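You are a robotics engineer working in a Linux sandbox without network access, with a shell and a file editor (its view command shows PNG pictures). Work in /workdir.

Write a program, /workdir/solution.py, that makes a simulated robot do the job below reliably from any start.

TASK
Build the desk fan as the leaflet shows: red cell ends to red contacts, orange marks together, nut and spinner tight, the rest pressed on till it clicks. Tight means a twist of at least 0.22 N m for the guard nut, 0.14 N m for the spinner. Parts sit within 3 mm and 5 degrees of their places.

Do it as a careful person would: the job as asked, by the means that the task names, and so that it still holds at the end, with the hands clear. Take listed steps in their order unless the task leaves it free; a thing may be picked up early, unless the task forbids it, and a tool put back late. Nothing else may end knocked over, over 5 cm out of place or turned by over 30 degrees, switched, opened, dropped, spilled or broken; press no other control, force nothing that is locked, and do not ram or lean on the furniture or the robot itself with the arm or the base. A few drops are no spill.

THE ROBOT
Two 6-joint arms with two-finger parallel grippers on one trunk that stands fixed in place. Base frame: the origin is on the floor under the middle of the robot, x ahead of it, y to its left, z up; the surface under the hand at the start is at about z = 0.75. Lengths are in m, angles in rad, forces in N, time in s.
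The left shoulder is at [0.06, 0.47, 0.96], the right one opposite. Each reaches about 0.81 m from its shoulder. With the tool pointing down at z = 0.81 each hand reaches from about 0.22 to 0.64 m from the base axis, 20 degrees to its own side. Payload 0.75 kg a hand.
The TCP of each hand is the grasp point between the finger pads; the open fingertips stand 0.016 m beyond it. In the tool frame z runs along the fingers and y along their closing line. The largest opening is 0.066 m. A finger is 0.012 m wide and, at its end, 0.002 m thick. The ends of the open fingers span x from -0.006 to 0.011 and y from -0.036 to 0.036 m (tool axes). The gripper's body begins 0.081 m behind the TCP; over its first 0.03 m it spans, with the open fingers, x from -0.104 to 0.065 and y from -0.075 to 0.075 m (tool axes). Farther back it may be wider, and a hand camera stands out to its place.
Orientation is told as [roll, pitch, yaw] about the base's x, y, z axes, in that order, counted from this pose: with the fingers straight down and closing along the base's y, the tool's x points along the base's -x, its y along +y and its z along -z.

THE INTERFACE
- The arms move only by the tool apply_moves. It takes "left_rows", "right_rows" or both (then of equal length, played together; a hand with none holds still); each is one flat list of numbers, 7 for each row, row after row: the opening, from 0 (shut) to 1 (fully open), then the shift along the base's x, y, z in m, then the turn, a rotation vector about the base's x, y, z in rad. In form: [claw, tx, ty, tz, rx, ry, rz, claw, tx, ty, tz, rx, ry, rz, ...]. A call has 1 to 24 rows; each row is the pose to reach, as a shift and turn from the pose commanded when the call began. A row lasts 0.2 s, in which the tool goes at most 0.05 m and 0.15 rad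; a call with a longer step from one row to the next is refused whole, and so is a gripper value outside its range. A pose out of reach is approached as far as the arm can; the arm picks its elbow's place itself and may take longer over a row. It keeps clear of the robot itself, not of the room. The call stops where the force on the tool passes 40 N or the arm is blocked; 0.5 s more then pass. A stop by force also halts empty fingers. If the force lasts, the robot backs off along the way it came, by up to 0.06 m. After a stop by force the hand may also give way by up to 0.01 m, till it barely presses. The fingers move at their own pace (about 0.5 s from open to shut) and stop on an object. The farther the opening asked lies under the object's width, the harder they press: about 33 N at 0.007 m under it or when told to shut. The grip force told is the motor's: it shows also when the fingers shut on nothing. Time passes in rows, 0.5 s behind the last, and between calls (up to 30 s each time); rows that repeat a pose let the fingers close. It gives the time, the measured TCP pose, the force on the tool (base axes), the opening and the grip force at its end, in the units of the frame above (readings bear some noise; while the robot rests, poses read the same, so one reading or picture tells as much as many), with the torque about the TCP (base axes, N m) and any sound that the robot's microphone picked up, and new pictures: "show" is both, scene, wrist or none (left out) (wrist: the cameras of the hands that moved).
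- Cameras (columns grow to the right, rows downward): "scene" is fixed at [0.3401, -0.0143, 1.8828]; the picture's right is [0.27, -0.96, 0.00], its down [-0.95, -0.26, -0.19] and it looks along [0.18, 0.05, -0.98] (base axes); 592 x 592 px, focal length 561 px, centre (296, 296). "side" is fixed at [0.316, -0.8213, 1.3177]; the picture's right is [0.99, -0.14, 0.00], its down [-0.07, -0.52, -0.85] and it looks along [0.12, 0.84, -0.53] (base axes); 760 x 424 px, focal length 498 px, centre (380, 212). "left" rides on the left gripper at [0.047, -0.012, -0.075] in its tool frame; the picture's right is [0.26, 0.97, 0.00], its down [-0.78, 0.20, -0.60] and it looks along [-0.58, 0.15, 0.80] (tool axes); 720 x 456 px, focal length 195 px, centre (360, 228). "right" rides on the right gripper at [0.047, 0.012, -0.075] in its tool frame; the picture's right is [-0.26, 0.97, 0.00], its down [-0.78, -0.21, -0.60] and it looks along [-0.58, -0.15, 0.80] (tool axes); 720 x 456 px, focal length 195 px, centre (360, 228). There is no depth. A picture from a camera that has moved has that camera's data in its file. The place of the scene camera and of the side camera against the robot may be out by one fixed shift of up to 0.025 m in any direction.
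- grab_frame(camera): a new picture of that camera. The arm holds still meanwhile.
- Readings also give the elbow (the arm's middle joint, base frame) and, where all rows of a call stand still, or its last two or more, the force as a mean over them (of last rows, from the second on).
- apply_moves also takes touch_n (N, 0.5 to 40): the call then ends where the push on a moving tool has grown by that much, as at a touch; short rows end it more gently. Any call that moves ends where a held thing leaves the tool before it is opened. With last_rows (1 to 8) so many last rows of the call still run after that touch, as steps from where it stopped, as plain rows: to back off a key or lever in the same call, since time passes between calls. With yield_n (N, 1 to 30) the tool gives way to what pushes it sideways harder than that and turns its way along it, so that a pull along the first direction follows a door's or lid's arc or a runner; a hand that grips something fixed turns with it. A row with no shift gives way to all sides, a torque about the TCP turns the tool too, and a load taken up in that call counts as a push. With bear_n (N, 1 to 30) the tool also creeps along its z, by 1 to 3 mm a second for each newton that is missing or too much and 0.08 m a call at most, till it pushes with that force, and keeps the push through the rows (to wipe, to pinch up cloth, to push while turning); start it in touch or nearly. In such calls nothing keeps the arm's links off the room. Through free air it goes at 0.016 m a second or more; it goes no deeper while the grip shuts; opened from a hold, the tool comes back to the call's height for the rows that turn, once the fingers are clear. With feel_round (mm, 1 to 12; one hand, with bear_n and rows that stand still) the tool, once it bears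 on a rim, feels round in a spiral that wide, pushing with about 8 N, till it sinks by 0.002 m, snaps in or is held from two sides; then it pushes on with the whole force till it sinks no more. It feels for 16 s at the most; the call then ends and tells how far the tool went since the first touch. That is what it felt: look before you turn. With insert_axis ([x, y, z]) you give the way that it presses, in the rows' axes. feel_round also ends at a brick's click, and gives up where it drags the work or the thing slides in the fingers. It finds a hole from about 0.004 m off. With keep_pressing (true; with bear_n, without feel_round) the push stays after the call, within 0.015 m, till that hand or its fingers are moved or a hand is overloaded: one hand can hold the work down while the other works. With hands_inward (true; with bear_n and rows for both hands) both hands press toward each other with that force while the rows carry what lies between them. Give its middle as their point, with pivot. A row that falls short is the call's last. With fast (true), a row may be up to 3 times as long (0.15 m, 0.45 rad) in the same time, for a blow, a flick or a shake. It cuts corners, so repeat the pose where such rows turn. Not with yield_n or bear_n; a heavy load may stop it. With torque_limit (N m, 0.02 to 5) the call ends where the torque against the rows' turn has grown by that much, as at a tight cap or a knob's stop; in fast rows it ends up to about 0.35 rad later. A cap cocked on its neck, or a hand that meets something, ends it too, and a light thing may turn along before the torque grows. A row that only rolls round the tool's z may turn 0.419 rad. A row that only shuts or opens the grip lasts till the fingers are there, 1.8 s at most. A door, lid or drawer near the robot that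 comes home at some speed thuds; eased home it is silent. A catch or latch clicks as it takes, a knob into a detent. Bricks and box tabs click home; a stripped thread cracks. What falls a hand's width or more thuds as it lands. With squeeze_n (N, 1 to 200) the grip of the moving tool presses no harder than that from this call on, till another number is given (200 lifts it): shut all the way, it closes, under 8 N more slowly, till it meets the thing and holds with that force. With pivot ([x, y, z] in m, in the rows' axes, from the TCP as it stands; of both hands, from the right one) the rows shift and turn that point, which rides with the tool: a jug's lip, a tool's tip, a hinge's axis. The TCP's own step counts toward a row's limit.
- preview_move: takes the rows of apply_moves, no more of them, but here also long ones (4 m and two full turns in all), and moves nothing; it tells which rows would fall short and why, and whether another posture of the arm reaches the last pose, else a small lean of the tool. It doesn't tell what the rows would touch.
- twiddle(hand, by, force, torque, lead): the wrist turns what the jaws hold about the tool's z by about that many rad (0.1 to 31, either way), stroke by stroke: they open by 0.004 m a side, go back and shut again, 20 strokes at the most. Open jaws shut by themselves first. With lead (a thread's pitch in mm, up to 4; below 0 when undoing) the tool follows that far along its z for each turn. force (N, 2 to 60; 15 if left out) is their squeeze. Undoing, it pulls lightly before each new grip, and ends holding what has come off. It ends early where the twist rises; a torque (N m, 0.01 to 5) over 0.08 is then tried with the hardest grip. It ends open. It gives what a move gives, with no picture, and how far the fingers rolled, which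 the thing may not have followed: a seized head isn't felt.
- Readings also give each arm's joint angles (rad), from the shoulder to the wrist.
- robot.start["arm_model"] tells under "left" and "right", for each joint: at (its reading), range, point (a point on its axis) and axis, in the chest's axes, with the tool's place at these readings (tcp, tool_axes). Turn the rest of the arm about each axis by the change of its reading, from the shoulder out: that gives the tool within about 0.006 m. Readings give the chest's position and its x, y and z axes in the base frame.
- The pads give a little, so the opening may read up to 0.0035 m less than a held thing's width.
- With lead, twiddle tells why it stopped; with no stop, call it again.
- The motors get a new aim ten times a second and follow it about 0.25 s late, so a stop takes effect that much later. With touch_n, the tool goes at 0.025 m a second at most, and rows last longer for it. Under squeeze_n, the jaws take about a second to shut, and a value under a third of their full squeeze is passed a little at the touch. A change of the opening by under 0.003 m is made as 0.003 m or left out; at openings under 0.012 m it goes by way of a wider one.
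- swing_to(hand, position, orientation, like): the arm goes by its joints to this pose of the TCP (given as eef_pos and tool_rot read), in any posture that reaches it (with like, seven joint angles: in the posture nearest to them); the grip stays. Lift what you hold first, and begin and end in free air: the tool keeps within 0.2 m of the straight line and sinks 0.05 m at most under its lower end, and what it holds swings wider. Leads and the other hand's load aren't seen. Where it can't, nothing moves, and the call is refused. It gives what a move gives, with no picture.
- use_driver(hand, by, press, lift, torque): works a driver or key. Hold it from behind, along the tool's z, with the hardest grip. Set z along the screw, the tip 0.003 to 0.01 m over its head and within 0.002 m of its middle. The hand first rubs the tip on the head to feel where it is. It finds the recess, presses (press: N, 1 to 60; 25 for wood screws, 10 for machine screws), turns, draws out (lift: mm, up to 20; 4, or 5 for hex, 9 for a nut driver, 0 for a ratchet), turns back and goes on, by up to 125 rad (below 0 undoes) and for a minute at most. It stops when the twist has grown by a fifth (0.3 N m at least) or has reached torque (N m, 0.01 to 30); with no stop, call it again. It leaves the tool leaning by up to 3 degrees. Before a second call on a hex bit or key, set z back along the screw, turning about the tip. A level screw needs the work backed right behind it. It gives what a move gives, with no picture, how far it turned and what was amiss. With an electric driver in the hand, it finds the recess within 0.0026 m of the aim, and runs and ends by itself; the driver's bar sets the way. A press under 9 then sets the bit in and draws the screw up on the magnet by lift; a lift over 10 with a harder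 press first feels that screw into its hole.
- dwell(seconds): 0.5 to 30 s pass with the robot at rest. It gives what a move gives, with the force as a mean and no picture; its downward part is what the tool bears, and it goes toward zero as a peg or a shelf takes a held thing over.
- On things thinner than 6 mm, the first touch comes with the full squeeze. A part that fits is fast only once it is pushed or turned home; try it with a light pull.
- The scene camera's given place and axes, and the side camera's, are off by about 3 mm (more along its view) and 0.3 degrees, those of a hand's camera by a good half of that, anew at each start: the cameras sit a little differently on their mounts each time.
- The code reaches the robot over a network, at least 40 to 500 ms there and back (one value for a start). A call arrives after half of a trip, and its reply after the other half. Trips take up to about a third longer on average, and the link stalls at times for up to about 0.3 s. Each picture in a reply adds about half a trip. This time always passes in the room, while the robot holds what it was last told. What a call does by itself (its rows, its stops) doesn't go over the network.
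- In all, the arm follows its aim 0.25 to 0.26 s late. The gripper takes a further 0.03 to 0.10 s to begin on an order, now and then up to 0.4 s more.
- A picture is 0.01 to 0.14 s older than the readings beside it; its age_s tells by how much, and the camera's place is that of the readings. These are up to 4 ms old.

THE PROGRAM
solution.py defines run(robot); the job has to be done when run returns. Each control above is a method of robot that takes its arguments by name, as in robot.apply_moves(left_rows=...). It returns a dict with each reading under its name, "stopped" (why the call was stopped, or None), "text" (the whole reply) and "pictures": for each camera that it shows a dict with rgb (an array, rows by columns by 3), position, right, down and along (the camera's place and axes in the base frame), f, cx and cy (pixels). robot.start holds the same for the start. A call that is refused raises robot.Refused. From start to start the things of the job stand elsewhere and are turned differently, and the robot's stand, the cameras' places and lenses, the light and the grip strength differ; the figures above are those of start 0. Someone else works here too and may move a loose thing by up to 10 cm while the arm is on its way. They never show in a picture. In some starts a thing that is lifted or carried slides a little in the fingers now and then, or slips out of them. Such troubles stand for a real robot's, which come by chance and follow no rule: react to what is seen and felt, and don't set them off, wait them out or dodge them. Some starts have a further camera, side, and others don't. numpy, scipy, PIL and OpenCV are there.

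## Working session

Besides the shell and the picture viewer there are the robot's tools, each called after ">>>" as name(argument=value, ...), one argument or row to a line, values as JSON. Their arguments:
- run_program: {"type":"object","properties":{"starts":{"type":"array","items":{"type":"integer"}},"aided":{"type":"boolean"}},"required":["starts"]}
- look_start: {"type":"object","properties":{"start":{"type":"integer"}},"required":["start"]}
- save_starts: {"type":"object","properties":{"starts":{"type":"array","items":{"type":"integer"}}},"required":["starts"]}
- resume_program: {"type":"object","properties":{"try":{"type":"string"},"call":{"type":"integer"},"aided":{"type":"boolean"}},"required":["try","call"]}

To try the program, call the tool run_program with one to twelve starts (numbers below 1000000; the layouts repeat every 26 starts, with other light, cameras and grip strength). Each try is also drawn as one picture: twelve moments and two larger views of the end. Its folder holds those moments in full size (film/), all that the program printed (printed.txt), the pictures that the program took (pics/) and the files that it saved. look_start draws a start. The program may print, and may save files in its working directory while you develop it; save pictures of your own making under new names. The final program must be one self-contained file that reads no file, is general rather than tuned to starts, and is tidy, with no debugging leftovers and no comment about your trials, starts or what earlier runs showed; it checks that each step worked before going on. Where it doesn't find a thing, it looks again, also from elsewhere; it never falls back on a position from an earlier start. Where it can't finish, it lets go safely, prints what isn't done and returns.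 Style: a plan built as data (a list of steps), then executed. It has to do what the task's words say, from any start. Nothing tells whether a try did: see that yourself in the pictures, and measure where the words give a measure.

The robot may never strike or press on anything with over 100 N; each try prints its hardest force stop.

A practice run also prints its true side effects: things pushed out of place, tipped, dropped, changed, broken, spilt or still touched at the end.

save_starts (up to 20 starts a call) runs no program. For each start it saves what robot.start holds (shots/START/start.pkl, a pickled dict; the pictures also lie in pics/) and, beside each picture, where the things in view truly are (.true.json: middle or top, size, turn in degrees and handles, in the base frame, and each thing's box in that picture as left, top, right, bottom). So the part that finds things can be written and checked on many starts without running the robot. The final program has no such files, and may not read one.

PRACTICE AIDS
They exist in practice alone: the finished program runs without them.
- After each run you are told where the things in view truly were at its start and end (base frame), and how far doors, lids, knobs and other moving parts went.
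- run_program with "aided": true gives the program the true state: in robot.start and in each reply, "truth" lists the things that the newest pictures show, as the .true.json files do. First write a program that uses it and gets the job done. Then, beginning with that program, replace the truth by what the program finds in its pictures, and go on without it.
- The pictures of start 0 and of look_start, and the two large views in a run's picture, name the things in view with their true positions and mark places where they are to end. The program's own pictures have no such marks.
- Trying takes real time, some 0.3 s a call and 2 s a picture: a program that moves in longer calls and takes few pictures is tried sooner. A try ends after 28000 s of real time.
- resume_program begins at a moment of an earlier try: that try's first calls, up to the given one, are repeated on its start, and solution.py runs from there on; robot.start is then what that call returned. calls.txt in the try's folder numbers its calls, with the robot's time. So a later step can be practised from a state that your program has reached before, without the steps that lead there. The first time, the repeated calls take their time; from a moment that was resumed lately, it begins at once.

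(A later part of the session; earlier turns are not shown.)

```bash
cd /workdir && ls -la . src dev && wc -l src/*.py dev/*.py && cat src/a_head.py src/b_shapes.py
```

```text
.:
total 84
drwxr-xr-x  8 agent agent  4096 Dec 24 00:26 .
drwxr-xr-x 22 root  root   4096 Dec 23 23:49 ..
drwxr-xr-x  2 agent agent  4096 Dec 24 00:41 dev
drwxr-xr-x  2 agent agent  4096 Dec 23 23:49 pics
drwxr-xr-x 16 agent agent  4096 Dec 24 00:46 runs
drwxr-xr-x 42 agent agent  4096 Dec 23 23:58 shots
-rw-r--r--  1 agent agent 50060 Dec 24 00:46 solution.py
drwxr-xr-x  2 agent agent  4096 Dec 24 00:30 src
drwxr-xr-x  3 agent agent  4096 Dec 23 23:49 start0

dev:
total 123496
drwxr-xr-x 2 agent agent      4096 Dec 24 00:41 .
drwxr-xr-x 8 agent agent      4096 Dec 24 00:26 ..
-rwxr-xr-x 1 agent agent       163 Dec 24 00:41 L
-rwxr-xr-x 1 agent agent       662 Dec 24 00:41 M
-rw-r--r-- 1 agent agent       381 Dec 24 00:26 build.py
-rw-r--r-- 1 agent agent      1729 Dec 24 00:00 e1.py
-rw-r--r-- 1 agent agent      2116 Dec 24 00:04 e2.py
-rw-r--r-- 1 agent agent      1810 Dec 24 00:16 e3.py
-rw-r--r-- 1 agent agent      4300 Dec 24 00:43 e4.py
-rw-r--r-- 1 agent agent       450 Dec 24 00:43 e5.py
-rw-r--r-- 1 agent agent       668 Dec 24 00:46 e6.py
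-rw-r--r-- 1 agent agent      8464 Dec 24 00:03 g0.py
-rw-r--r-- 1 agent agent      1980 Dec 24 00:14 kin.py
-rw-r--r-- 1 agent agent     39525 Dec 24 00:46 lib.py
-rw-r--r-- 1 agent agent      4672 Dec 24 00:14 poses.pkl
-rw-r--r-- 1 agent agent      1956 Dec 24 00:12 rz.py
-rw-r--r-- 1 agent agent      1541 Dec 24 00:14 sh1.py
-rw-r--r-- 1 agent agent       534 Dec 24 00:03 t1.py
-rw-r--r-- 1 agent agent      1636 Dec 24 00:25 t10.py
-rw-r--r-- 1 agent agent       831 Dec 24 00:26 t11.py
-rw-r--r-- 1 agent agent      1182 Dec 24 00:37 t12.py
-rw-r--r-- 1 agent agent       712 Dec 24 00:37 t13.py
-rw-r--r-- 1 agent agent      1255 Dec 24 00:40 t14.py
-rw-r--r-- 1 agent agent       649 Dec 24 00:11 t2.py
-rw-r--r-- 1 agent agent      3682 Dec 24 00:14 t3.py
-rw-r--r-- 1 agent agent       669 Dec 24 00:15 t4.py
-rw-r--r-- 1 agent agent      4122 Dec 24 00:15 t5.py
-rw-r--r-- 1 agent agent      1484 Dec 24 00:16 t6.py
-rw-r--r-- 1 agent agent      1411 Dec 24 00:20 t7.py
-rw-r--r-- 1 agent agent      1100 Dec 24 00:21 t8.py
-rw-r--r-- 1 agent agent       498 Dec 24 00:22 t9.py
-rw-r--r-- 1 agent agent       383 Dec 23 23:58 truth.py
-rw-r--r-- 1 agent agent      1099 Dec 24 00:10 v.py
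-rw-r--r-- 1 agent agent 126254469 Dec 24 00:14 views.pkl
-rw-r--r-- 1 agent agent      3032 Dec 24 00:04 x0.py
-rw-r--r-- 1 agent agent      5561 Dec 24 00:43 z0.py

src:
total 60
drwxr-xr-x 2 agent agent 4096 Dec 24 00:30 .
drwxr-xr-x 8 agent agent 4096 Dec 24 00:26 ..
-rw-r--r-- 1 agent agent 2700 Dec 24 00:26 a_head.py
-rw-r--r-- 1 agent agent 8236 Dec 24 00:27 b_shapes.py
-rw-r--r-- 1 agent agent 6878 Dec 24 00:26 c_view.py
-rw-r--r-- 1 agent agent 5494 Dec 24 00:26 d_belief.py
-rw-r--r-- 1 agent agent 7143 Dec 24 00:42 e_arm.py
-rw-r--r-- 1 agent agent 6308 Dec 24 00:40 g_bench.py
-rw-r--r-- 1 agent agent 2754 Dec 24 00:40 h_skills.py
   102 src/a_head.py
   149 src/b_shapes.py
   139 src/c_view.py
   121 src/d_belief.py
   148 src/e_arm.py
   128 src/g_bench.py
    59 src/h_skills.py
     6 dev/build.py
    32 dev/e1.py
    35 dev/e2.py
    33 dev/e3.py
    61 dev/e4.py
     7 dev/e5.py
     8 dev/e6.py
   156 dev/g0.py
    30 dev/kin.py
   858 dev/lib.py
    30 dev/rz.py
    11 dev/sh1.py
    11 dev/t1.py
    27 dev/t10.py
    15 dev/t11.py
    19 dev/t12.py
    11 dev/t13.py
    21 dev/t14.py
    11 dev/t2.py
    68 dev/t3.py
    14 dev/t4.py
    56 dev/t5.py
    27 dev/t6.py
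    19 dev/t7.py
    16 dev/t8.py
     9 dev/t9.py
     9 dev/truth.py
    21 dev/v.py
    65 dev/x0.py
    88 dev/z0.py
  2620 total
"""Builds the desk fan of the leaflet with two arms.

The parts are found in the scene camera's picture. From then on one Kalman
filter keeps the poses of the parts and the errors of arms and cameras, fed by
the edges of the parts in every picture. PLAN, at the end, lists the steps.
"""
from dataclasses import dataclass

import cv2
import numpy as np
from scipy.spatial.transform import Rotation

MM = 1e-3
DEG = np.pi / 180
TABLE = 0.75
UP = np.array([0.0, 0.0, 1.0])
FULL_OPENING = 66 * MM
FINGERTIP = 16 * MM


class Trouble(Exception):
    """A step did not go as planned."""


# ---------------------------------------------------------------- geometry

def pose(shift=(0, 0, 0), turn=(0, 0, 0)):
    """A 4 x 4 pose from a shift and a rotation vector or matrix."""
    turn = np.asarray(turn, float)
    result = np.eye(4)
    result[:3, :3] = turn if turn.ndim == 2 else cv2.Rodrigues(turn)[0]
    result[:3, 3] = shift
    return result


def about_x(angle):
    return pose(turn=(angle, 0, 0))


def about_y(angle):
    return pose(turn=(0, angle, 0))


def about_z(angle):
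    return pose(turn=(0, 0, angle))


def along_z(length):
    return pose((0, 0, length))


def inverse(frame):
    return pose(-frame[:3, :3].T @ frame[:3, 3], frame[:3, :3].T)


def moved(frame, points):
    return np.asarray(points) @ frame[:3, :3].T + frame[:3, 3]


def difference(start, end):
    """Shift and rotation vector from one pose to another, in base axes."""
    turn = Rotation.from_matrix(end[:3, :3] @ start[:3, :3].T).as_rotvec()
    return np.r_[end[:3, 3] - start[:3, 3], turn]


def adjoint(frame):
    """Maps a small motion in a frame's own axes to a twist in its parent's."""
    result = np.zeros((6, 6))
    result[:3, :3] = result[3:, 3:] = frame[:3, :3]
    result[:3, 3:] = np.cross(frame[:3, 3], frame[:3, :3].T).T
    return result


def spread(shift_mm, turn_deg):
    """Six standard deviations, each half given as one number or as three."""
    return np.r_[np.ones(3) * shift_mm * MM, np.ones(3) * turn_deg * DEG]


def length(vectors):
    return np.linalg.norm(vectors, axis=-1)


def heading(vector):
    return np.arctan2(vector[1], vector[0])


def wrapped(angle):
    return (angle + np.pi) % (2 * np.pi) - np.pi


def angle_between(first, second):
    return np.arctan2(length(np.cross(first, second)), np.dot(first, second))


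def circle(radius, z, count, x=0.0, y=0.0):
    angle = np.linspace(0, 2 * np.pi, count, endpoint=False)
    return np.c_[x + radius * np.cos(angle), y + radius * np.sin(angle), np.full(count, z)]


def ramp(value, low, high):
    """0 at `low`, 1 at `high`, a straight line between."""
    return np.clip((value - low) / (high - low), 0, 1)
# ---------------------------------------------------------------- shapes of the parts

class Shape:
    """A part as a solid of revolution about z. Measures are given in mm.

    profile: corners (r, z) of its section; rings: circles (r, z) that show as
    edges; walls: cylinders (r, from z, to z) whose outlines show; lines: further
    edges, as polylines; lumps: balls (x, y, z, r) that stand out of the section.
    """

    MARGIN = 60

    def __init__(self, profile, rings, walls=(), lines=(), lumps=()):
        self.profile = np.array(profile, float) * MM
        self.rings = np.reshape(rings, (-1, 2)) * MM
        self.walls = np.reshape(walls, (-1, 3)) * MM
        self.bars = np.reshape([pair for line in lines for pair in zip(line, line[1:])], (-1, 2, 3)) * MM
        self.lumps = np.reshape(lumps, (-1, 4)) * MM
        self.radius, self.top = self.profile.max(0)
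        self.foot = self.profile[:, 1].min()
        self.extent = length(self.profile).max()
        corners = np.round((self.profile - [0, self.foot]) / MM).astype(np.int32) + [0, self.MARGIN]
        air = np.ones(tuple(corners.max(0)[::-1] + self.MARGIN), np.uint8)
        cv2.fillPoly(air, [corners], 0)
        self.gaps = cv2.distanceTransform(air, cv2.DIST_L2, 5) * MM
        self.cloud = np.vstack([circle(r, z, 8 + int(r / (3 * MM))) for r, z in self.profile])

    def gap(self, points):
        """How far points are from the part, up to MARGIN."""
        row = np.clip((points[..., 2] - self.foot) / MM + self.MARGIN + 0.5, 0, self.gaps.shape[0] - 1)
        column = np.minimum(np.hypot(points[..., 0], points[..., 1]) / MM + 0.5, self.gaps.shape[1] - 1)
        gap = self.gaps[row.astype(int), column.astype(int)]
        for lump in self.lumps:
            gap = np.minimum(gap, length(points - lump[:3]) - lump[3])
        return gap

    def hides(self, points, eye):
        """Which of the points lie behind the part as seen from the eye."""
        distance = length(eye - points)[:, None]
        ray = (eye - points) / distance
        (r0, z0), (r1, z1) = self.profile.T, np.roll(self.profile, -1, 0).T
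        rise = np.where(abs(z1 - z0) < 1e-6, 1e-6, z1 - z0)
        slope = (r1 - r0) / rise
        radius, growth = r0 + slope * (points[:, 2:] - z0), slope * ray[:, 2:]
        a = (ray[:, :2] ** 2).sum(1, keepdims=True) - growth ** 2
        b = (points[:, :2] * ray[:, :2]).sum(1, keepdims=True) - radius * growth
        c = (points[:, :2] ** 2).sum(1, keepdims=True) - radius ** 2
        square = b * b - a * c
        hidden = np.zeros(len(points), bool)
        for sign in (-1, 1):
            way = (sign * np.sqrt(np.maximum(square, 0)) - b) / (a + 1e-18)
            share = (points[:, 2:] + way * ray[:, 2:] - z0) / rise
            hidden |= ((square > 0) & (way > 0.4 * MM) & (way < distance) & (share >= 0) & (share <= 1)).any(1)
        return hidden

    def edges(self, eye, pitch):
        """Points about `pitch` apart on the edges that the eye sees, and the edges' directions."""
        points, directions = [], []
        for r, z in self.rings:
            points.append(circle(r, z, int(np.clip(2 * np.pi * r / pitch, 12, 120))))
            directions.append(np.cross(UP, points[-1]))
        aside = length(eye[:2])
        for r, low, high in self.walls:
            if aside < 1.1 * r:
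                continue
            count = int(max(1, (high - low) / pitch * aside / length(eye - low * UP)))
            heights = low + (high - low) * (np.arange(count) + 0.5) / count
            for angle in heading(eye) + np.array([-1, 1]) * np.arccos(r / aside):
                points.append(np.outer(heights, UP) + [r * np.cos(angle), r * np.sin(angle), 0])
                directions.append(np.tile(UP, (count, 1)))
        for start, end in self.bars:
            count = int(max(1, length(end - start) / pitch))
            points.append(start + np.outer((np.arange(count) + 0.5) / count, end - start))
            directions.append(np.tile(end - start, (count, 1)))
        points, directions = np.vstack(points), np.vstack(directions)
        seen = ~self.hides(points, eye)
        return points[seen], directions[seen]


def rectangle(x0, x1, y0, y1, z):
    return [(x0, y0, z), (x1, y0, z), (x1, y1, z), (x0, y1, z), (x0, y0, z)]


def hoop(radius, z, x, y):
    return circle(radius, z, 16, x, y)[[*range(16), 0]]


BLADE = np.array([(20.7, -7.3, 4.1), (36.1, -13.8, 3.2), (47.8, -16.4, 2.6), (56, -13.8, 2.9), (62.7, -6.1, 4),
                  (65.9, 9.3, 6.6), (60.9, 26.9, 10.1), (52.4, 35.4, 12.8), (46, 34.5, 14.1), (34.8, 18.8, 13.7),
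                  (26, 11.1, 13)])

BASE = Shape(
    [(0, 0), (68, 0), (70, 2), (70, 26), (68, 26), (67, 25), (67, 5), (16, 5), (16, 24), (13, 24), (12, 23),
     (12, 5), (0, 5)],
    rings=[(70, 26), (67, 25), (67, 5), (16, 5), (16, 24), (12, 23), (70, 2)],
    walls=[(70, 2, 26), (16, 5, 24)],
    lines=[rectangle(23.5, 58.5, -17.3, 17.3, 7), hoop(11, 17, -42, 0)],
    lumps=[(x, y, 16, 6) for x in (-35, 35) for y in (-43, 43)])
CELL = Shape(
    [(0, -32.5), (9, -32.5), (9, 32.5), (0, 32.5)],
    rings=[(9, -32.5), (9, 32.5)], walls=[(9, -32.5, 32.5)])
LID = Shape(
    [(14, 0), (66, 0), (66, 6), (70, 6), (70, 10), (21, 10), (21, 26), (15.5, 26), (14, 24.4)],
    rings=[(70, 10), (70, 6), (14, 24.4), (21, 26), (21, 10)],
    lines=[[(-7, -69, 10.5), (-7, -60, 10.5), (7, -60, 10.5), (7, -69, 10.5)]],
    lumps=[(46, 0, 16, 4)])
WHEEL = Shape(
    [(0, 0), (10.8, 0), (10.8, 18), (0, 18)],
    rings=[(10.8, 0), (10.8, 18)], walls=[(10.8, 0, 18)])
COLUMN = Shape(
    [(0, 0), (10.5, 0), (12, 1.8), (12, 21), (14.2, 21), (14.2, 73), (13, 74), (9, 74), (9, 84.6), (7.5, 86), (0, 86)],
    rings=[(14.2, 73), (9, 84.6), (12, 1.8), (9, 74), (14.2, 21), (14.2, 60), (14.2, 56.4)],
    walls=[(12, 2, 20), (14.2, 21, 73), (9, 74, 84)])
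POD = Shape(
    [(0, 0), (22, 0), (27, 8), (27, 44), (12, 44), (12, 61), (10, 63.5), (4, 63.5), (4, 99), (2, 101), (0, 101)],
    rings=[(22, 0), (27, 44), (12, 44), (27, 8), (12, 61), (4, 99)],
    walls=[(27, 8, 44), (12, 44, 61), (4, 64, 99)])
GUARD = Shape(
    [(12.2, 0), (58, 0), (75, 22), (75, 44), (73, 44), (72, 43), (72, 22), (57, 3), (12.2, 3)],
    rings=[(75, 44), (72, 43), (72, 22), (75, 22), (12.2, 3), (28, 3)], walls=[(75, 22, 44)])
NUT = Shape(
    [(12.2, 0), (19.5, 0), (19.5, 16), (12.2, 16)],
    rings=[(12.2, 0), (19.5, 0), (19.5, 16), (12.2, 16)], walls=[(19.5, 0, 16)])
PROPELLER = Shape(
    [(4, 0), (66, 1), (66, 2), (18, 2), (18, 23), (4, 23)],
    rings=[(18, 23), (4, 23)],
    lines=[moved(about_z(72 * DEG * k), BLADE) for k in range(5)])
SPINNER = Shape(
    [(0, 0), (13.7, 0), (13.7, 12.6), (12, 16), (0, 16)],
    rings=[(13.7, 0), (13.7, 12.6), (12, 16)], walls=[(13.7, 0, 12.6)])
DOME = Shape(
    [(69, 0), (70, 0), (71.5, 2), (71.5, 6.5), (75, 6.5), (75, 14.2), (69, 14.2), (22, 30), (22, 42), (13, 42),
     (12, 41), (12, 34.5), (0, 34.5), (0, 28), (22, 28), (69, 12)],
    rings=[(75, 6.5), (75, 14.2), (69, 14.2), (22, 42), (12, 41), (12, 34.5), (71.5, 2), (22, 30)],
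    walls=[(75, 6.5, 14.2)])
CAP = Shape(
    [(0, 0), (10.5, 0), (12, 1.5), (12, 7.5), (17, 7.5), (17, 15.3), (14, 18), (0, 18)],
    rings=[(12, 1.5), (17, 7.5), (17, 15.3), (14, 18)], walls=[(17, 7.5, 15.3)])

# One finger in the tool frame, with y counted from the face of its pad: the edges that
# locate a hand's camera, and the convex pieces that cover the finger in its pictures.
FINGER_EDGES = np.array([[(5.61, 0.14, 16.4), (-1.14, -0.01, 16.0)], [(-2.46, 0.23, 14.63), (-24.12, 6.17, -46.61)],
                         [(7.87, 2.6, 16.17), (15.84, 18.16, -21.94)], [(10.61, 6.26, -43.9), (17.89, 7.17, -51.58)],
                         [(13.3, 7.81, -55.52), (4.39, 7.48, -55.66)]]) * MM
FINGER_PIECES = [np.array(piece) * MM for piece in (
    [(7, 0, 17), (7.5, 2.6, 17), (-2.7, 0, 17), (-2.7, 2.6, 17), (-29.5, 7.5, -52), (17, 20, -27), (18.3, 8, -58)],
    [(15, 19, -20), (18.8, 6.5, -39), (25, 8, -50), (24, 30, -42), (27, 32, -52), (18.3, 9, -60), (22, 32, -62)],
    [(-29.5, 7.5, -52), (18.3, 8, -58), (20, 32, -62), (18, 12, -78), (-30, 12, -80), (18, 34, -78)])]
RAIL = np.array([(x, y, z) for x in (-40, 22) for y in (-80, 80) for z in (-74, -84)]) * MM
```

```bash
cd /workdir && cat src/c_view.py src/d_belief.py
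```

```text
# ---------------------------------------------------------------- pictures

class View:
    """One picture, and the camera (a Body) that took it."""

    def __init__(self, picture, camera):
        self.camera = camera
        self.focal = picture["f"]
        self.centre = np.array([picture["cx"], picture["cy"]]) - 0.5
        self.image = cv2.GaussianBlur(np.asarray(picture["rgb"], np.float32), (0, 0), 0.6)
        self.open = np.zeros(self.image.shape[:2], np.float32)
        self.open[4:-4, 4:-4] = 1
        self.fields = {}

    @staticmethod
    def told_pose(picture):
        """Where the robot says that the camera is."""
        left, _, right = np.linalg.svd(np.array([picture["right"], picture["down"], picture["along"]]).T)
        return pose(picture["position"], left @ right)

    def eye(self):
        return self.camera.pose()[:3, 3]

    def project(self, points):
        local = moved(inverse(self.camera.pose()), points)
        return local[..., :2] / np.maximum(local[..., 2:], 2 * MM) * self.focal + self.centre

    def on_level(self, pixels, z):
        """The points at height z that the pixels show."""
        frame = self.camera.pose()
        rays = np.insert((pixels - self.centre) / self.focal, 2, 1, axis=-1) @ frame[:3, :3].T
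        return frame[:3, 3] + rays * (z - frame[2, 3]) / rays[..., 2:]

    def flow(self, points):
        """How the points' pixels move with a twist of the points: n x 2 x 6."""
        frame = self.camera.pose()
        local = moved(inverse(frame), points)
        depth = np.maximum(local[:, 2], 2 * MM)[:, None, None]
        shift = self.focal / depth * (frame[:3, :2].T - local[:, :2, None] / depth * frame[:3, 2])
        return np.concatenate([shift, np.cross(points[:, None], shift)], axis=2)

    def cover(self, points):
        """Leaves out what lies behind the convex hull of the points."""
        hull = cv2.convexHull(np.round(self.project(points)).astype(np.int32))
        cv2.fillConvexPoly(self.open, hull, 0)
        cv2.polylines(self.open, [hull], True, 0, 7)

    @staticmethod
    def sample(image, pixels):
        grid = np.asarray(pixels, np.float32).reshape(len(pixels), -1, 2)
        values = cv2.remap(image, grid, None, cv2.INTER_LINEAR, borderMode=cv2.BORDER_REPLICATE)
        return values.reshape(np.shape(pixels)[:-1] + image.shape[2:])

    def shows(self, pixels):
        return self.sample(self.open, pixels) > 0.9

    def field(self, blur):
        """The picture's edges as vectors at twice their angle, of about equal length for all clear edges."""
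        if not self.fields:
            across, down = (cv2.Sobel(self.image, cv2.CV_32F, *order) / 8 for order in ((1, 0), (0, 1)))
            xx, yy, xy = (across ** 2).sum(2), (down ** 2).sum(2), (across * down).sum(2)
            self.fields[0] = np.dstack([xx - yy, 2 * xy]) * (self.open / (xx + yy + 60))[..., None]
        if blur not in self.fields:
            self.fields[blur] = cv2.GaussianBlur(self.fields[0], (0, 0), blur)
        return self.fields[blur]

    def edginess(self, pixels, normals, blur):
        """How well edges with these normals fit the picture at these pixels, each from -1 to 1."""
        values = self.sample(self.field(blur), pixels)
        x, y = normals[..., 0], normals[..., 1]
        return values[..., 0] * np.float32(x * x - y * y) + values[..., 1] * np.float32(2 * x * y)

    def nearest_edges(self, pixels, normals, reach):
        """For each pixel, the way along its normal to the likeliest edge, and that edge's weight."""
        steps = np.arange(-reach - 1, reach + 1.01, 0.5)
        line = pixels[:, None] + normals[:, None] * steps[:, None]
        beside = (normals[:, ::-1] * [1, -1])[:, None]
        colours = sum(self.sample(self.image, line + k * beside) for k in (-1, 0, 1)) / 3
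        slope = length(colours[:, 2:] - colours[:, :-2])
        before, at, after, steps = slope[:, :-2], slope[:, 1:-1], slope[:, 2:], steps[2:-2]
        merit = (at > before) * (at >= after) * at / (at + 15) * np.exp(-(steps / reach) ** 2)
        best = np.arange(len(pixels)), merit.argmax(1)
        before, at, after = before[best], at[best], after[best]
        way = steps[best[1]] + 0.25 * np.clip((before - after) / (before - 2 * at + after - 1e-6), -1, 1)
        return way, (merit[best] > 0) * at ** 2 / (at ** 2 + 64) / (1 + (way / (0.4 * reach)) ** 2)


class Outline:
    """The edges of one part that a view should show."""

    def __init__(self, view, part, others):
        self.view, self.part = view, part
        frame, eye = part.pose(), view.eye()
        pitch = 2.5 * length(eye - frame[:3, 3]) / view.focal
        points, directions = part.shape.edges(moved(inverse(frame), eye), pitch)
        placed = moved(frame, points)
        seen = (abs(view.project(placed) - view.centre) < view.centre + 10).all(1)
        seen[seen] = ~hidden_by(others, placed[seen], eye)
        self.points, self.directions = points[seen], directions[seen]

    def project(self):
        """The edge points' pixels, normals and flow."""
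        frame = self.part.pose()
        points = moved(frame, self.points)
        flow = self.view.flow(points)
        along = np.einsum("nij,nj->ni", flow[:, :, :3], self.directions @ frame[:3, :3].T)
        return self.view.project(points), along[:, ::-1] * [1, -1] / (length(along)[:, None] + 1e-12), flow

    def match(self, reach):
        """Normal equations for the twist that takes the part onto the picture's edges."""
        pixels, normals, flow = self.project()
        way, weight = self.view.nearest_edges(pixels, normals, reach)
        weight = weight * self.view.shows(pixels)
        rows = np.einsum("ni,nij->nj", normals, flow)
        matrix, vector = rows.T * weight @ rows, rows.T * weight @ way
        doubt = adjoint(self.part.pose()) * spread(0.2, 0.2 * MM / self.part.shape.extent / DEG)
        damping = np.eye(6) + matrix @ doubt @ doubt.T
        return np.linalg.solve(damping, matrix), np.linalg.solve(damping, vector)

    def agreement(self):
        """How well the picture bears the outline out, about 0 to 1; None if too little of it is in view."""
        pixels, normals, _ = self.project()
        shown = self.view.shows(pixels)
        if shown.sum() < 12:
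            return None
        return float(self.view.edginess(pixels[shown], normals[shown], 0).mean())


def hidden_by(parts, points, eye):
    """Which of the points lie behind one of the parts."""
    hidden = np.zeros(len(points), bool)
    rays = (points - eye) / length(points - eye)[:, None]
    for part in parts:
        frame = part.pose()
        near = ~hidden & (length(np.cross(rays, frame[:3, 3] - eye)) < part.shape.extent)
        if near.any():
            back = inverse(frame)
            hidden[near] = part.shape.hides(moved(back, points[near]), moved(back, eye))
    return hidden
# ---------------------------------------------------------------- what is believed about the room

class Belief:
    """A Kalman filter over the poses of a tree of bodies, six numbers for each."""

    def __init__(self):
        self.bodies = []
        self.covariance = np.zeros((0, 0))
        self.random = np.random.default_rng(0)

    def add(self, body, doubt):
        self.bodies.append(body)
        self.covariance = np.pad(self.covariance, (0, 6))
        self.covariance[-6:, -6:] = np.diag(doubt ** 2)
        return slice(len(self.covariance) - 6, len(self.covariance))

    def nudge(self, change):
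        for body in self.bodies:
            body.nudge(change[body.slot])

    def search(self, outlines):
        """The likely change of state that lays the outlines best on the picture, found by random trial."""
        view = outlines[0].view
        pixels, normals, flows = zip(*(outline.project() for outline in outlines))
        values, vectors = np.linalg.eigh(self.covariance)
        root = vectors * np.sqrt(np.maximum(values, 0))
        camera = view.camera.jacobian()
        flow = np.vstack([f @ ((o.part.jacobian() - camera) @ root) for o, f in zip(outlines, flows)])
        some = self.random.permutation(len(flow))[:500]
        pixels, normals, flow = np.vstack(pixels)[some], np.vstack(normals)[some], flow[some].reshape(-1, len(root))
        axes = np.linalg.eigh(flow.T @ flow)[1][:, -6:]
        flow = np.float32(flow @ axes)
        sizes = np.sqrt(2 * (flow ** 2).mean(0)) + 1e-6
        if sizes.max() < 0.7:
            return np.zeros(len(root))
        trials = 1.3 * self.random.normal(size=(4000 if sizes.max() > 4 else 1000, 6))
        for blur in [b for b in (5, 3.5, 2.5) if b < sizes.max()] + [1.8, 1.3, 1, 1]:
            fit = view.edginess(np.float32(pixels) + (np.float32(trials) @ flow.T).reshape(len(trials), -1, 2),
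                                normals, blur).mean(1)
            best = trials[np.argsort((trials ** 2).sum(1) * 0.002 / blur - fit)[:40]]
            trials = np.repeat(best, 20, 0)
            trials[1:] += self.random.normal(size=trials[1:].shape) * np.minimum(0.5 * blur / sizes, 0.5)
        return root @ axes @ best[0]

    def absorb(self, outlines, least=0.25):
        """Corrects the state by the picture. Outlines that agree less than `least` have no say."""
        outlines = [outline for outline in outlines if len(outline.points) >= 12]
        if not outlines:
            return
        change = self.search(outlines)
        self.nudge(change)
        size = len(change)
        for reach in (3, 2.5, 2, 1.5, 1.5):
            if reach == 2:
                outlines = [outline for outline in outlines if (outline.agreement() or 0) > least]
            matrix, vector = np.zeros((size, size)), np.zeros(size)
            for outline in outlines:
                jacobian = outline.part.jacobian() - outline.view.camera.jacobian()
                own_matrix, own_vector = outline.match(reach)
                matrix += jacobian.T @ own_matrix @ jacobian
                vector += jacobian.T @ own_vector
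            covariance = np.linalg.solve(np.eye(size) + self.covariance @ matrix, self.covariance)
            step = covariance @ (vector + matrix @ change) - change
            self.nudge(step)
            change += step
        self.covariance = (covariance + covariance.T) / 2


class Body:
    """A frame whose pose in its parent (None: the room) is only known so well."""

    def __init__(self, belief, parent, local, doubt):
        self.belief, self.parent, self.local = belief, parent, local
        self.slot = belief.add(self, doubt)

    def pose(self):
        return self.parent.pose() @ self.local if self.parent else self.local

    def place(self):
        return self.pose()[:3, 3]

    def nudge(self, change):
        self.local = self.local @ pose(change[:3], change[3:])

    def own_jacobian(self):
        return adjoint(self.pose())

    def jacobian(self):
        """The body's twist in the room for each number of the state."""
        result = self.parent.jacobian() if self.parent else np.zeros((6, len(self.belief.covariance)))
        result[:, self.slot] = self.own_jacobian()
        return result

    def loosen(self, frame, doubt):
        """Allows for an unseen motion with these standard deviations in the axes of `frame`."""
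        root = adjoint(inverse(self.pose()) @ frame) * doubt
        self.belief.covariance[self.slot, self.slot] += root @ root.T

    def scale_doubt(self, factor):
        self.belief.covariance[self.slot] *= factor
        self.belief.covariance[:, self.slot] *= factor

    def put(self, parent, local):
        """Sets the body exactly here, whatever was believed before."""
        self.parent, self.local = parent, local
        self.scale_doubt(0)

    def attach(self, parent):
        """Makes the body ride with another from where it is now."""
        frame = self.pose()
        mapping = np.eye(len(self.belief.covariance))
        mapping[self.slot] = adjoint(inverse(frame)) @ (self.jacobian() - (parent.jacobian() if parent else 0))
        self.belief.covariance = mapping @ self.belief.covariance @ mapping.T
        self.parent, self.local = parent, inverse(parent.pose()) @ frame if parent else frame


class Part(Body):
    def __init__(self, belief, name, shape):
        super().__init__(belief, None, pose(), spread(0, 0))
        self.name, self.shape = name, shape
        self.known = False
```

```bash
cd /workdir && cat src/e_arm.py src/g_bench.py src/h_skills.py
```

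```text
# ---------------------------------------------------------------- the arms

LINKS = (0.0, 0.3059, 0.3, 0.0, 0.0, 0.2)
AXES = np.eye(3)[[2, 1, 1, 2, 1, 2]]
JOINTS_FROM = np.array([-2.9, -1.5, 0.2, -1.4, 0.2, -2.9])
JOINTS_TO = np.array([2.9, 1.39, 2.8, 1.4, 2.15, 2.9])


def play_of(angles):
    """How far each joint's command has to lead to overcome its friction, which grows with the load."""
    lever = LINKS[1] * np.sin(angles[1]) + LINKS[2] * np.sin(angles[1] + angles[2])
    return np.array([0.08, 0.15 + 1.5 * lever, 0.42, 0.06, 0.18, 0.04]) * DEG


def chain(angles):
    """The frames at the end of each link, counted from the shoulder."""
    frames = [np.eye(4)]
    for axis, angle, link in zip(AXES, angles, LINKS):
        step = pose(turn=axis * angle)
        step[:3, 3] = step[:3, 2] * link
        frames.append(frames[-1] @ step)
    return frames


def joint_angles(tool):
    """The angles that give this pose of the tool, counted from the shoulder, or come nearest to it."""
    upper, fore = LINKS[1:3]
    wrist = tool[:3, 3] - LINKS[5] * tool[:3, 2]
    elbow = np.arccos(np.clip((wrist @ wrist - upper ** 2 - fore ** 2) / (2 * upper * fore), -1, 1))
    lift = np.arctan2(length(wrist[:2]), wrist[2]) - np.arctan2(fore * np.sin(elbow), upper + fore * np.cos(elbow))
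    hand = about_y(-lift - elbow) @ about_z(-heading(wrist)) @ tool
    return np.array([heading(wrist), lift, elbow, heading(hand[:2, 2]), np.arccos(np.clip(hand[2, 2], -1, 1)),
                     np.arctan2(hand[2, 1], -hand[2, 0])])


class Joints(Body):
    """The links of an arm. Its six unknown numbers are the errors of the joints' readings."""

    def __init__(self, belief, parent):
        super().__init__(belief, parent, pose(), np.array([0.7, 0.7, 0.7, 2, 2, 2]) * DEG)
        self.angles, self.errors = np.zeros(6), np.zeros(6)

    def nudge(self, change):
        self.errors = self.errors + change
        self.local = chain(self.angles + self.errors)[-1]

    def own_jacobian(self):
        frames = self.parent.pose() @ np.array(chain(self.angles + self.errors)[:-1])
        axes = np.einsum("nij,nj->ni", frames[:, :3, :3], AXES)
        return np.c_[np.cross(frames[:, :3, 3], axes), axes].T


class Arm:
    """One arm. Poses given to it and taken from it are true poses in the room, as far as they are known."""

    SLACK = spread(0.4, 0.15)

    def __init__(self, robot, belief, hand):
        self.robot, self.hand = robot, hand
        self.side = 1 if hand == "left" else -1
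        self.shoulder = np.add(robot.start["arm_model"][hand]["point"][1], robot.start["chest position"])
        self.stand = Body(belief, None, pose(self.shoulder), spread(8, 0.4))
        self.joints = Joints(belief, self.stand)
        self.tool = Body(belief, self.joints, pose(), self.SLACK)
        self.lead = np.zeros(6)
        self.opening = FULL_OPENING
        self.load = None
        self.note(robot.start)
        mount = inverse(self.told) @ View.told_pose(robot.start["pictures"][hand])
        self.camera = Body(belief, self.tool, mount, spread(2.2, 0.2))
        self.last_look = self.tool.pose()

    def note(self, reply):
        self.reply = reply
        turn = Rotation.from_euler("xyz", reply[self.hand + "_tool_rot"]).as_matrix()
        self.told = pose(reply[self.hand + "_eef_pos"], turn) @ about_y(np.pi)
        self.width = reply[self.hand + "_gripper_width"]
        self.joints.angles = joint_angles(pose(-self.shoulder) @ self.told)
        self.joints.nudge(0)

    def angles_for(self, goal):
        """What the joints read when the tool is truly at the goal."""
        return joint_angles(inverse(self.stand.pose()) @ goal @ inverse(self.tool.local)) - self.joints.errors

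    def reaches(self, goal, margin=0.0):
        angles = self.angles_for(goal)
        return bool(((angles > JOINTS_FROM + margin) & (angles < JOINTS_TO - margin / 2)).all())

    def follow(self, goals, **options):
        """Moves through the poses, with each joint's command leading by its play."""
        angles, lead = self.joints.angles, self.lead
        commands = [angles + lead]
        for goal in goals:
            wanted = self.angles_for(goal)
            lead = np.clip(lead + 5 * (wanted - angles), -play_of(wanted), play_of(wanted))
            angles, start = wanted, commands[-1]
            step = difference(chain(start)[-1], chain(angles + lead)[-1])
            bending = abs(angles[2] + lead[2] - start[2]) / (0.11 * max(min(angles[2], start[2]), 0.15))
            count = 1 + int(max(length(step[:3]) / 0.045, length(step[3:]) / 0.14, bending))
            commands += list(np.linspace(start, angles + lead, count + 1)[1:])
        for first in range(0, len(commands) - 1, 24):
            start, *rest = (chain(command)[-1] for command in commands[first:first + 25])
            if self.play([difference(start, frame) for frame in rest], **options)["stopped"]:
                return self.reply
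        short = np.where(abs(lead) < play_of(angles), angles - self.joints.angles, 0)
        self.lead = np.clip(lead + short, -play_of(angles), play_of(angles))
        return self.reply

    def play(self, steps, **options):
        """Plays rows of shifts and turns with the present opening."""
        rows = [float(value) for step in steps for value in (self.opening / FULL_OPENING, *step)]
        return self.use("apply_moves", **{self.hand + "_rows": rows}, **options)

    def use(self, control, **arguments):
        before = self.joints.angles
        self.note(getattr(self.robot, control)(**arguments))
        self.lead = np.clip(self.lead + before - self.joints.angles, -play_of(before), play_of(before))
        if self.reply["stopped"]:
            self.lead = np.zeros(6)
        return self.reply

    def set_opening(self, opening, **options):
        self.opening = min(opening, FULL_OPENING)
        return self.play(np.zeros((1, 6)), **options)

    def view(self, picture=None):
        """A picture of the hand's camera, with the gripper left out."""
        view = View(picture or self.robot.grab_frame(camera=self.hand)["pictures"][self.hand], self.camera)
        step = difference(self.last_look, self.tool.pose())
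        kept = 0.95 * np.exp(-length(step[:3]) / 0.15 - length(step[3:]))
        self.tool.nudge((kept - 1) * difference(pose(), self.tool.local))
        self.tool.scale_doubt(kept)
        self.last_look = self.tool.pose()
        self.tool.loosen(self.last_look, self.SLACK * np.sqrt(1 - kept ** 2))
        view.cover(moved(self.last_look, RAIL))
        for side in (-1, 1):
            for piece in FINGER_PIECES:
                view.cover(moved(self.last_look, (piece + [0, self.width / 2, 0]) * [1, side, 1]))
        return view


class Fingers:
    """The open fingers of an arm, in the guise of a part: their edges tell how its camera sits."""

    def __init__(self, arm):
        edges = [(FINGER_EDGES + [0, arm.width / 2, 0]) * [1, side, 1] for side in (-1, 1)]
        self.shape = Shape([(0, -200), (1, -200), (0, -201)], rings=[], lines=np.vstack(edges) / MM)
        self.pose, self.jacobian = arm.tool.pose, arm.tool.jacobian
# ---------------------------------------------------------------- looking and moving about the bench

def box_points(xs, ys, zs, pitch):
    """Points on the faces of a box whose ranges are given in mm."""
    grid = np.stack(np.meshgrid(*(np.linspace(a, b, 2 + int((b - a) / pitch)) for a, b in (xs, ys, zs))), -1)
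    grid = grid.reshape(-1, 3)
    return grid[((grid == grid.min(0)) | (grid == grid.max(0))).any(1)] * MM


FINGER_CLOUD = np.array([(x, y, 16 - back) for back in (0, 5, 10, 17, 25, 35, 45, 57, 70, 85)
                         for x in (-3 - 0.36 * back, 2 - 0.08 * back, 7.5 + 0.22 * back)
                         for y in (0.09 * back, 2.5 + 0.41 * back)]) * MM
HAND_CLOUD = np.vstack([box_points((-60, 35), (-78, 78), (-125, -73), 15),
                        box_points((-130, 68), (-40, 40), (-125, -73), 15),
                        box_points((-45, 45), (-45, 45), (-240, -150), 30)])


def gripper_cloud(opening):
    finger = FINGER_CLOUD + [0, opening / 2, 0]
    return np.vstack([finger, finger * [1, -1, 1], HAND_CLOUD])


def polar(arm, frame):
    """A pose of the tool as heading and distance from the shoulder, height, tilt outward, lean and roll."""
    away = frame[:2, 3] - arm.shoulder[:2]
    turn = about_y(np.pi) @ about_z(-heading(away)) @ frame
    pitch, lean, roll = Rotation.from_matrix(turn[:3, :3]).as_euler("YXZ")
    return np.array([heading(away), length(away), frame[2, 3], -pitch, lean, roll])


def from_polar(arm, direction, distance, z, tilt=0.0, lean=0.0, roll=0.0):
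    return (pose((*arm.shoulder[:2], z), direction * UP) @ pose((distance, 0, 0), (0, np.pi - tilt, 0))
            @ about_x(lean) @ about_z(roll))


def straight(start, end, pitch):
    """Poses from behind `start` up to `end`."""
    step = difference(start, end)
    count = 1 + int(max(length(step[:3]) / pitch, length(step[3:]) / 0.12))
    return [pose(start[:3, 3] + share * step[:3], share * step[3:]) @ pose(turn=start[:3, :3])
            for share in np.arange(1, count + 1) / count]


class Bench:
    """The arms, the parts and what is in the way."""

    def __init__(self, robot, shapes):
        self.robot = robot
        self.belief = Belief()
        self.arms = [Arm(robot, self.belief, hand) for hand in ("left", "right")]
        self.parts = {name: Part(self.belief, name, shape) for name, shape in shapes.items()}
        for arm in self.arms:
            self.belief.absorb([Outline(View(robot.start["pictures"][arm.hand], arm.camera), Fingers(arm), [])])

    def known(self, but=()):
        return [part for part in self.parts.values() if part.known and part not in but]

    def outline(self, view, part):
        return Outline(view, part, self.known(but=[part]))

    def look(self, arm, *unsure):
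        """Takes a picture with a hand's camera and corrects first the arm by it, then each unsure part."""
        view = arm.view()
        self.belief.absorb([self.outline(view, part) for part in self.known(but=unsure)])
        for part in unsure:
            self.belief.absorb([self.outline(view, part)])
        return view

    def room(self, cloud, frames, but=()):
        """For each pose, how far the cloud keeps from everything except the table and the parts in `but`."""
        frames = np.asarray(frames)
        points = cloud @ frames[:, :3, :3].transpose(0, 2, 1) + frames[:, None, :3, 3]
        gaps = np.full(len(frames), Shape.MARGIN * MM)
        low, high = points.min(1), points.max(1)
        for part in self.known(but):
            frame = part.pose()
            near = length(np.clip(frame[:3, 3], low, high) - frame[:3, 3]) < part.shape.extent + 0.03
            if near.any():
                gaps[near] = np.minimum(gaps[near], part.shape.gap(moved(inverse(frame), points[near])).min(1))
        return gaps

    def route(self, arm, goal):
        """Poses that lead up, across and down to the goal, no higher than needed."""
        start, end = polar(arm, arm.tool.pose()), polar(arm, goal)
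        cloud, carried = gripper_cloud(arm.width), []
        if arm.load:
            carried = [part for part in self.known() if arm.load in (part, part.parent)]
            cloud = np.vstack([cloud, moved(arm.load.local, arm.load.shape.cloud)])

        def leg(first, last):
            change = abs(last - first) / [0.06, 0.035, 0.03, 0.1, 0.1, 0.11]
            frames = []
            for values in np.linspace(first, last, 2 + int(length(change))):
                wrist_height = values[2] + LINKS[5] * np.cos(values[3]) - arm.shoulder[2]
                values[1] = min(values[1], np.sqrt(0.603 ** 2 - wrist_height ** 2) + LINKS[5] * np.sin(values[3]))
                frames.append(from_polar(arm, *values))
            return frames

        for height in max(start[2], end[2]) + np.arange(0, 0.32, 0.02):
            first, last = (np.r_[values[:2], height, values[3:]] for values in (start, end))
            across = leg(first, last)
            lowest = min(moved(frame, cloud)[:, 2].min() for frame in across)
            if min(self.room(cloud, across, carried).min(), lowest - TABLE) > 18 * MM:
                return leg(start, first)[1:] + across + leg(last, end)[:-1] + [goal]
        raise Trouble(f"the {arm.hand} arm finds no free way")

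    def travel(self, arm, goal):
        """Goes to the goal by a free way. One stop is put down to the friction of a stretched arm."""
        for _ in range(2):
            *way, _ = self.route(arm, goal)
            if not arm.follow(way + straight(way[-1], goal, 12 * MM))["stopped"]:
                return
        raise Trouble(f"the {arm.hand} arm was stopped on its way")

    def park(self, arm):
        goal = from_polar(arm, -arm.side * 88 * DEG, 0.24, 1.05)
        if length(goal[:3, 3] - arm.tool.place()) > 0.05:
            self.travel(arm, goal)

    def glide(self, arm, goal, pitch=10 * MM, within=None, **options):
        """Goes straight to the goal; corrects a few times if it ends farther off than `within`."""
        arm.follow(straight(arm.tool.pose(), goal, pitch), **options)
        for _ in range(3 if within else 0):
            miss = difference(arm.tool.pose(), goal)[:3]
            if arm.reply["stopped"] or length(miss * [1, 1, 0.7]) < within:
                break
            arm.follow([goal])
        return arm.reply
# ---------------------------------------------------------------- taking and putting

@dataclass(frozen=True)
class Grip:
    """Where the fingertips go on a part, in mm: their height, the width between them, how far off its axis."""
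    height: float
    width: float
    aside: float = 0.0


GRIPS = {BASE: Grip(9, 3, 68.5), CELL: Grip(-4.5, 18), LID: Grip(13, 42), WHEEL: Grip(4, 21.6),
         COLUMN: Grip(46, 28.4), POD: Grip(22, 54), GUARD: Grip(26, 3, 73.5), NUT: Grip(4, 39),
         PROPELLER: Grip(15, 36), SPINNER: Grip(3.5, 27.4), DOME: Grip(32.5, 44), CAP: Grip(8.5, 34)}


def level_frame(part):
    """The part's frame; for a cell, one with x along it and z upward."""
    frame = part.pose()
    if part.shape is not CELL:
        return frame
    axis = frame[:3, 2]
    return pose(frame[:3, 3], heading(axis) * UP) @ about_y(-np.arcsin(axis[2]))


def raised(frame, height):
    return along_z(height) @ frame


def strain(arm, tool):
    """How awkward a pose is for the arm."""
    angles = arm.angles_for(tool)
    return 0.1 * angles[5] ** 2 + 2 * ramp(abs(angles[5]), 2, 3) + 2 * ramp(angles[2], 0.6, 0.2)


def grasps(bench, arm, part):
    """The poses in which the arm can take the part, as (cost, pose, opening), the best first."""
    grip, frame = GRIPS[part.shape], level_frame(part)
    if part.shape is CELL:
        choices = [(a, tilt, lean) for a in (0, 180) for tilt in range(-40, 41, 10) for lean in range(-24, 25, 8)]
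    else:
        choices = [(a, tilt, 0) for a in range(0, 360, 15) for tilt in (0, 8, 16, 24, 32, 40, 50, 60, 70)]
    found = []
    for angle, tilt, lean in np.array(choices) * DEG:
        for aside in {grip.aside, -grip.aside}:
            height = grip.height + 4 * np.sin(abs(tilt)) + 10 * np.sin(abs(lean))
            tool = (frame @ about_z(angle) @ pose(np.array([0, aside, height]) * MM) @ about_x(lean)
                    @ about_y(np.pi - tilt) @ along_z(-FINGERTIP + 8 * MM * np.sin(abs(tilt))))
            if arm.reaches(tool, 0.03) and arm.reaches(raised(tool, 0.03)):
                found.append((4 * abs(tilt) + 6 * abs(lean) + strain(arm, tool), tool))
    found = sorted(found, key=lambda item: item[0])[:40]
    result = []
    for cost, tool in found:
        opening = min((grip.width + 14) * MM, FULL_OPENING)
        cloud = gripper_cloud(opening)
        room = bench.room(cloud, [raised(tool, h) for h in (0, 0.015, 0.04)], but=[part]).min()
        own = part.shape.gap(moved(inverse(part.pose()) @ tool, cloud)).min()
        if room > 1 * MM and moved(tool, HAND_CLOUD)[:, 2].min() > TABLE + 8 * MM:
            result.append((cost + 3 * ramp(room, 12 * MM, 0) ** 2 + ramp(own, 3 * MM, 0), tool, opening))
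    return sorted(result, key=lambda item: item[0])
```

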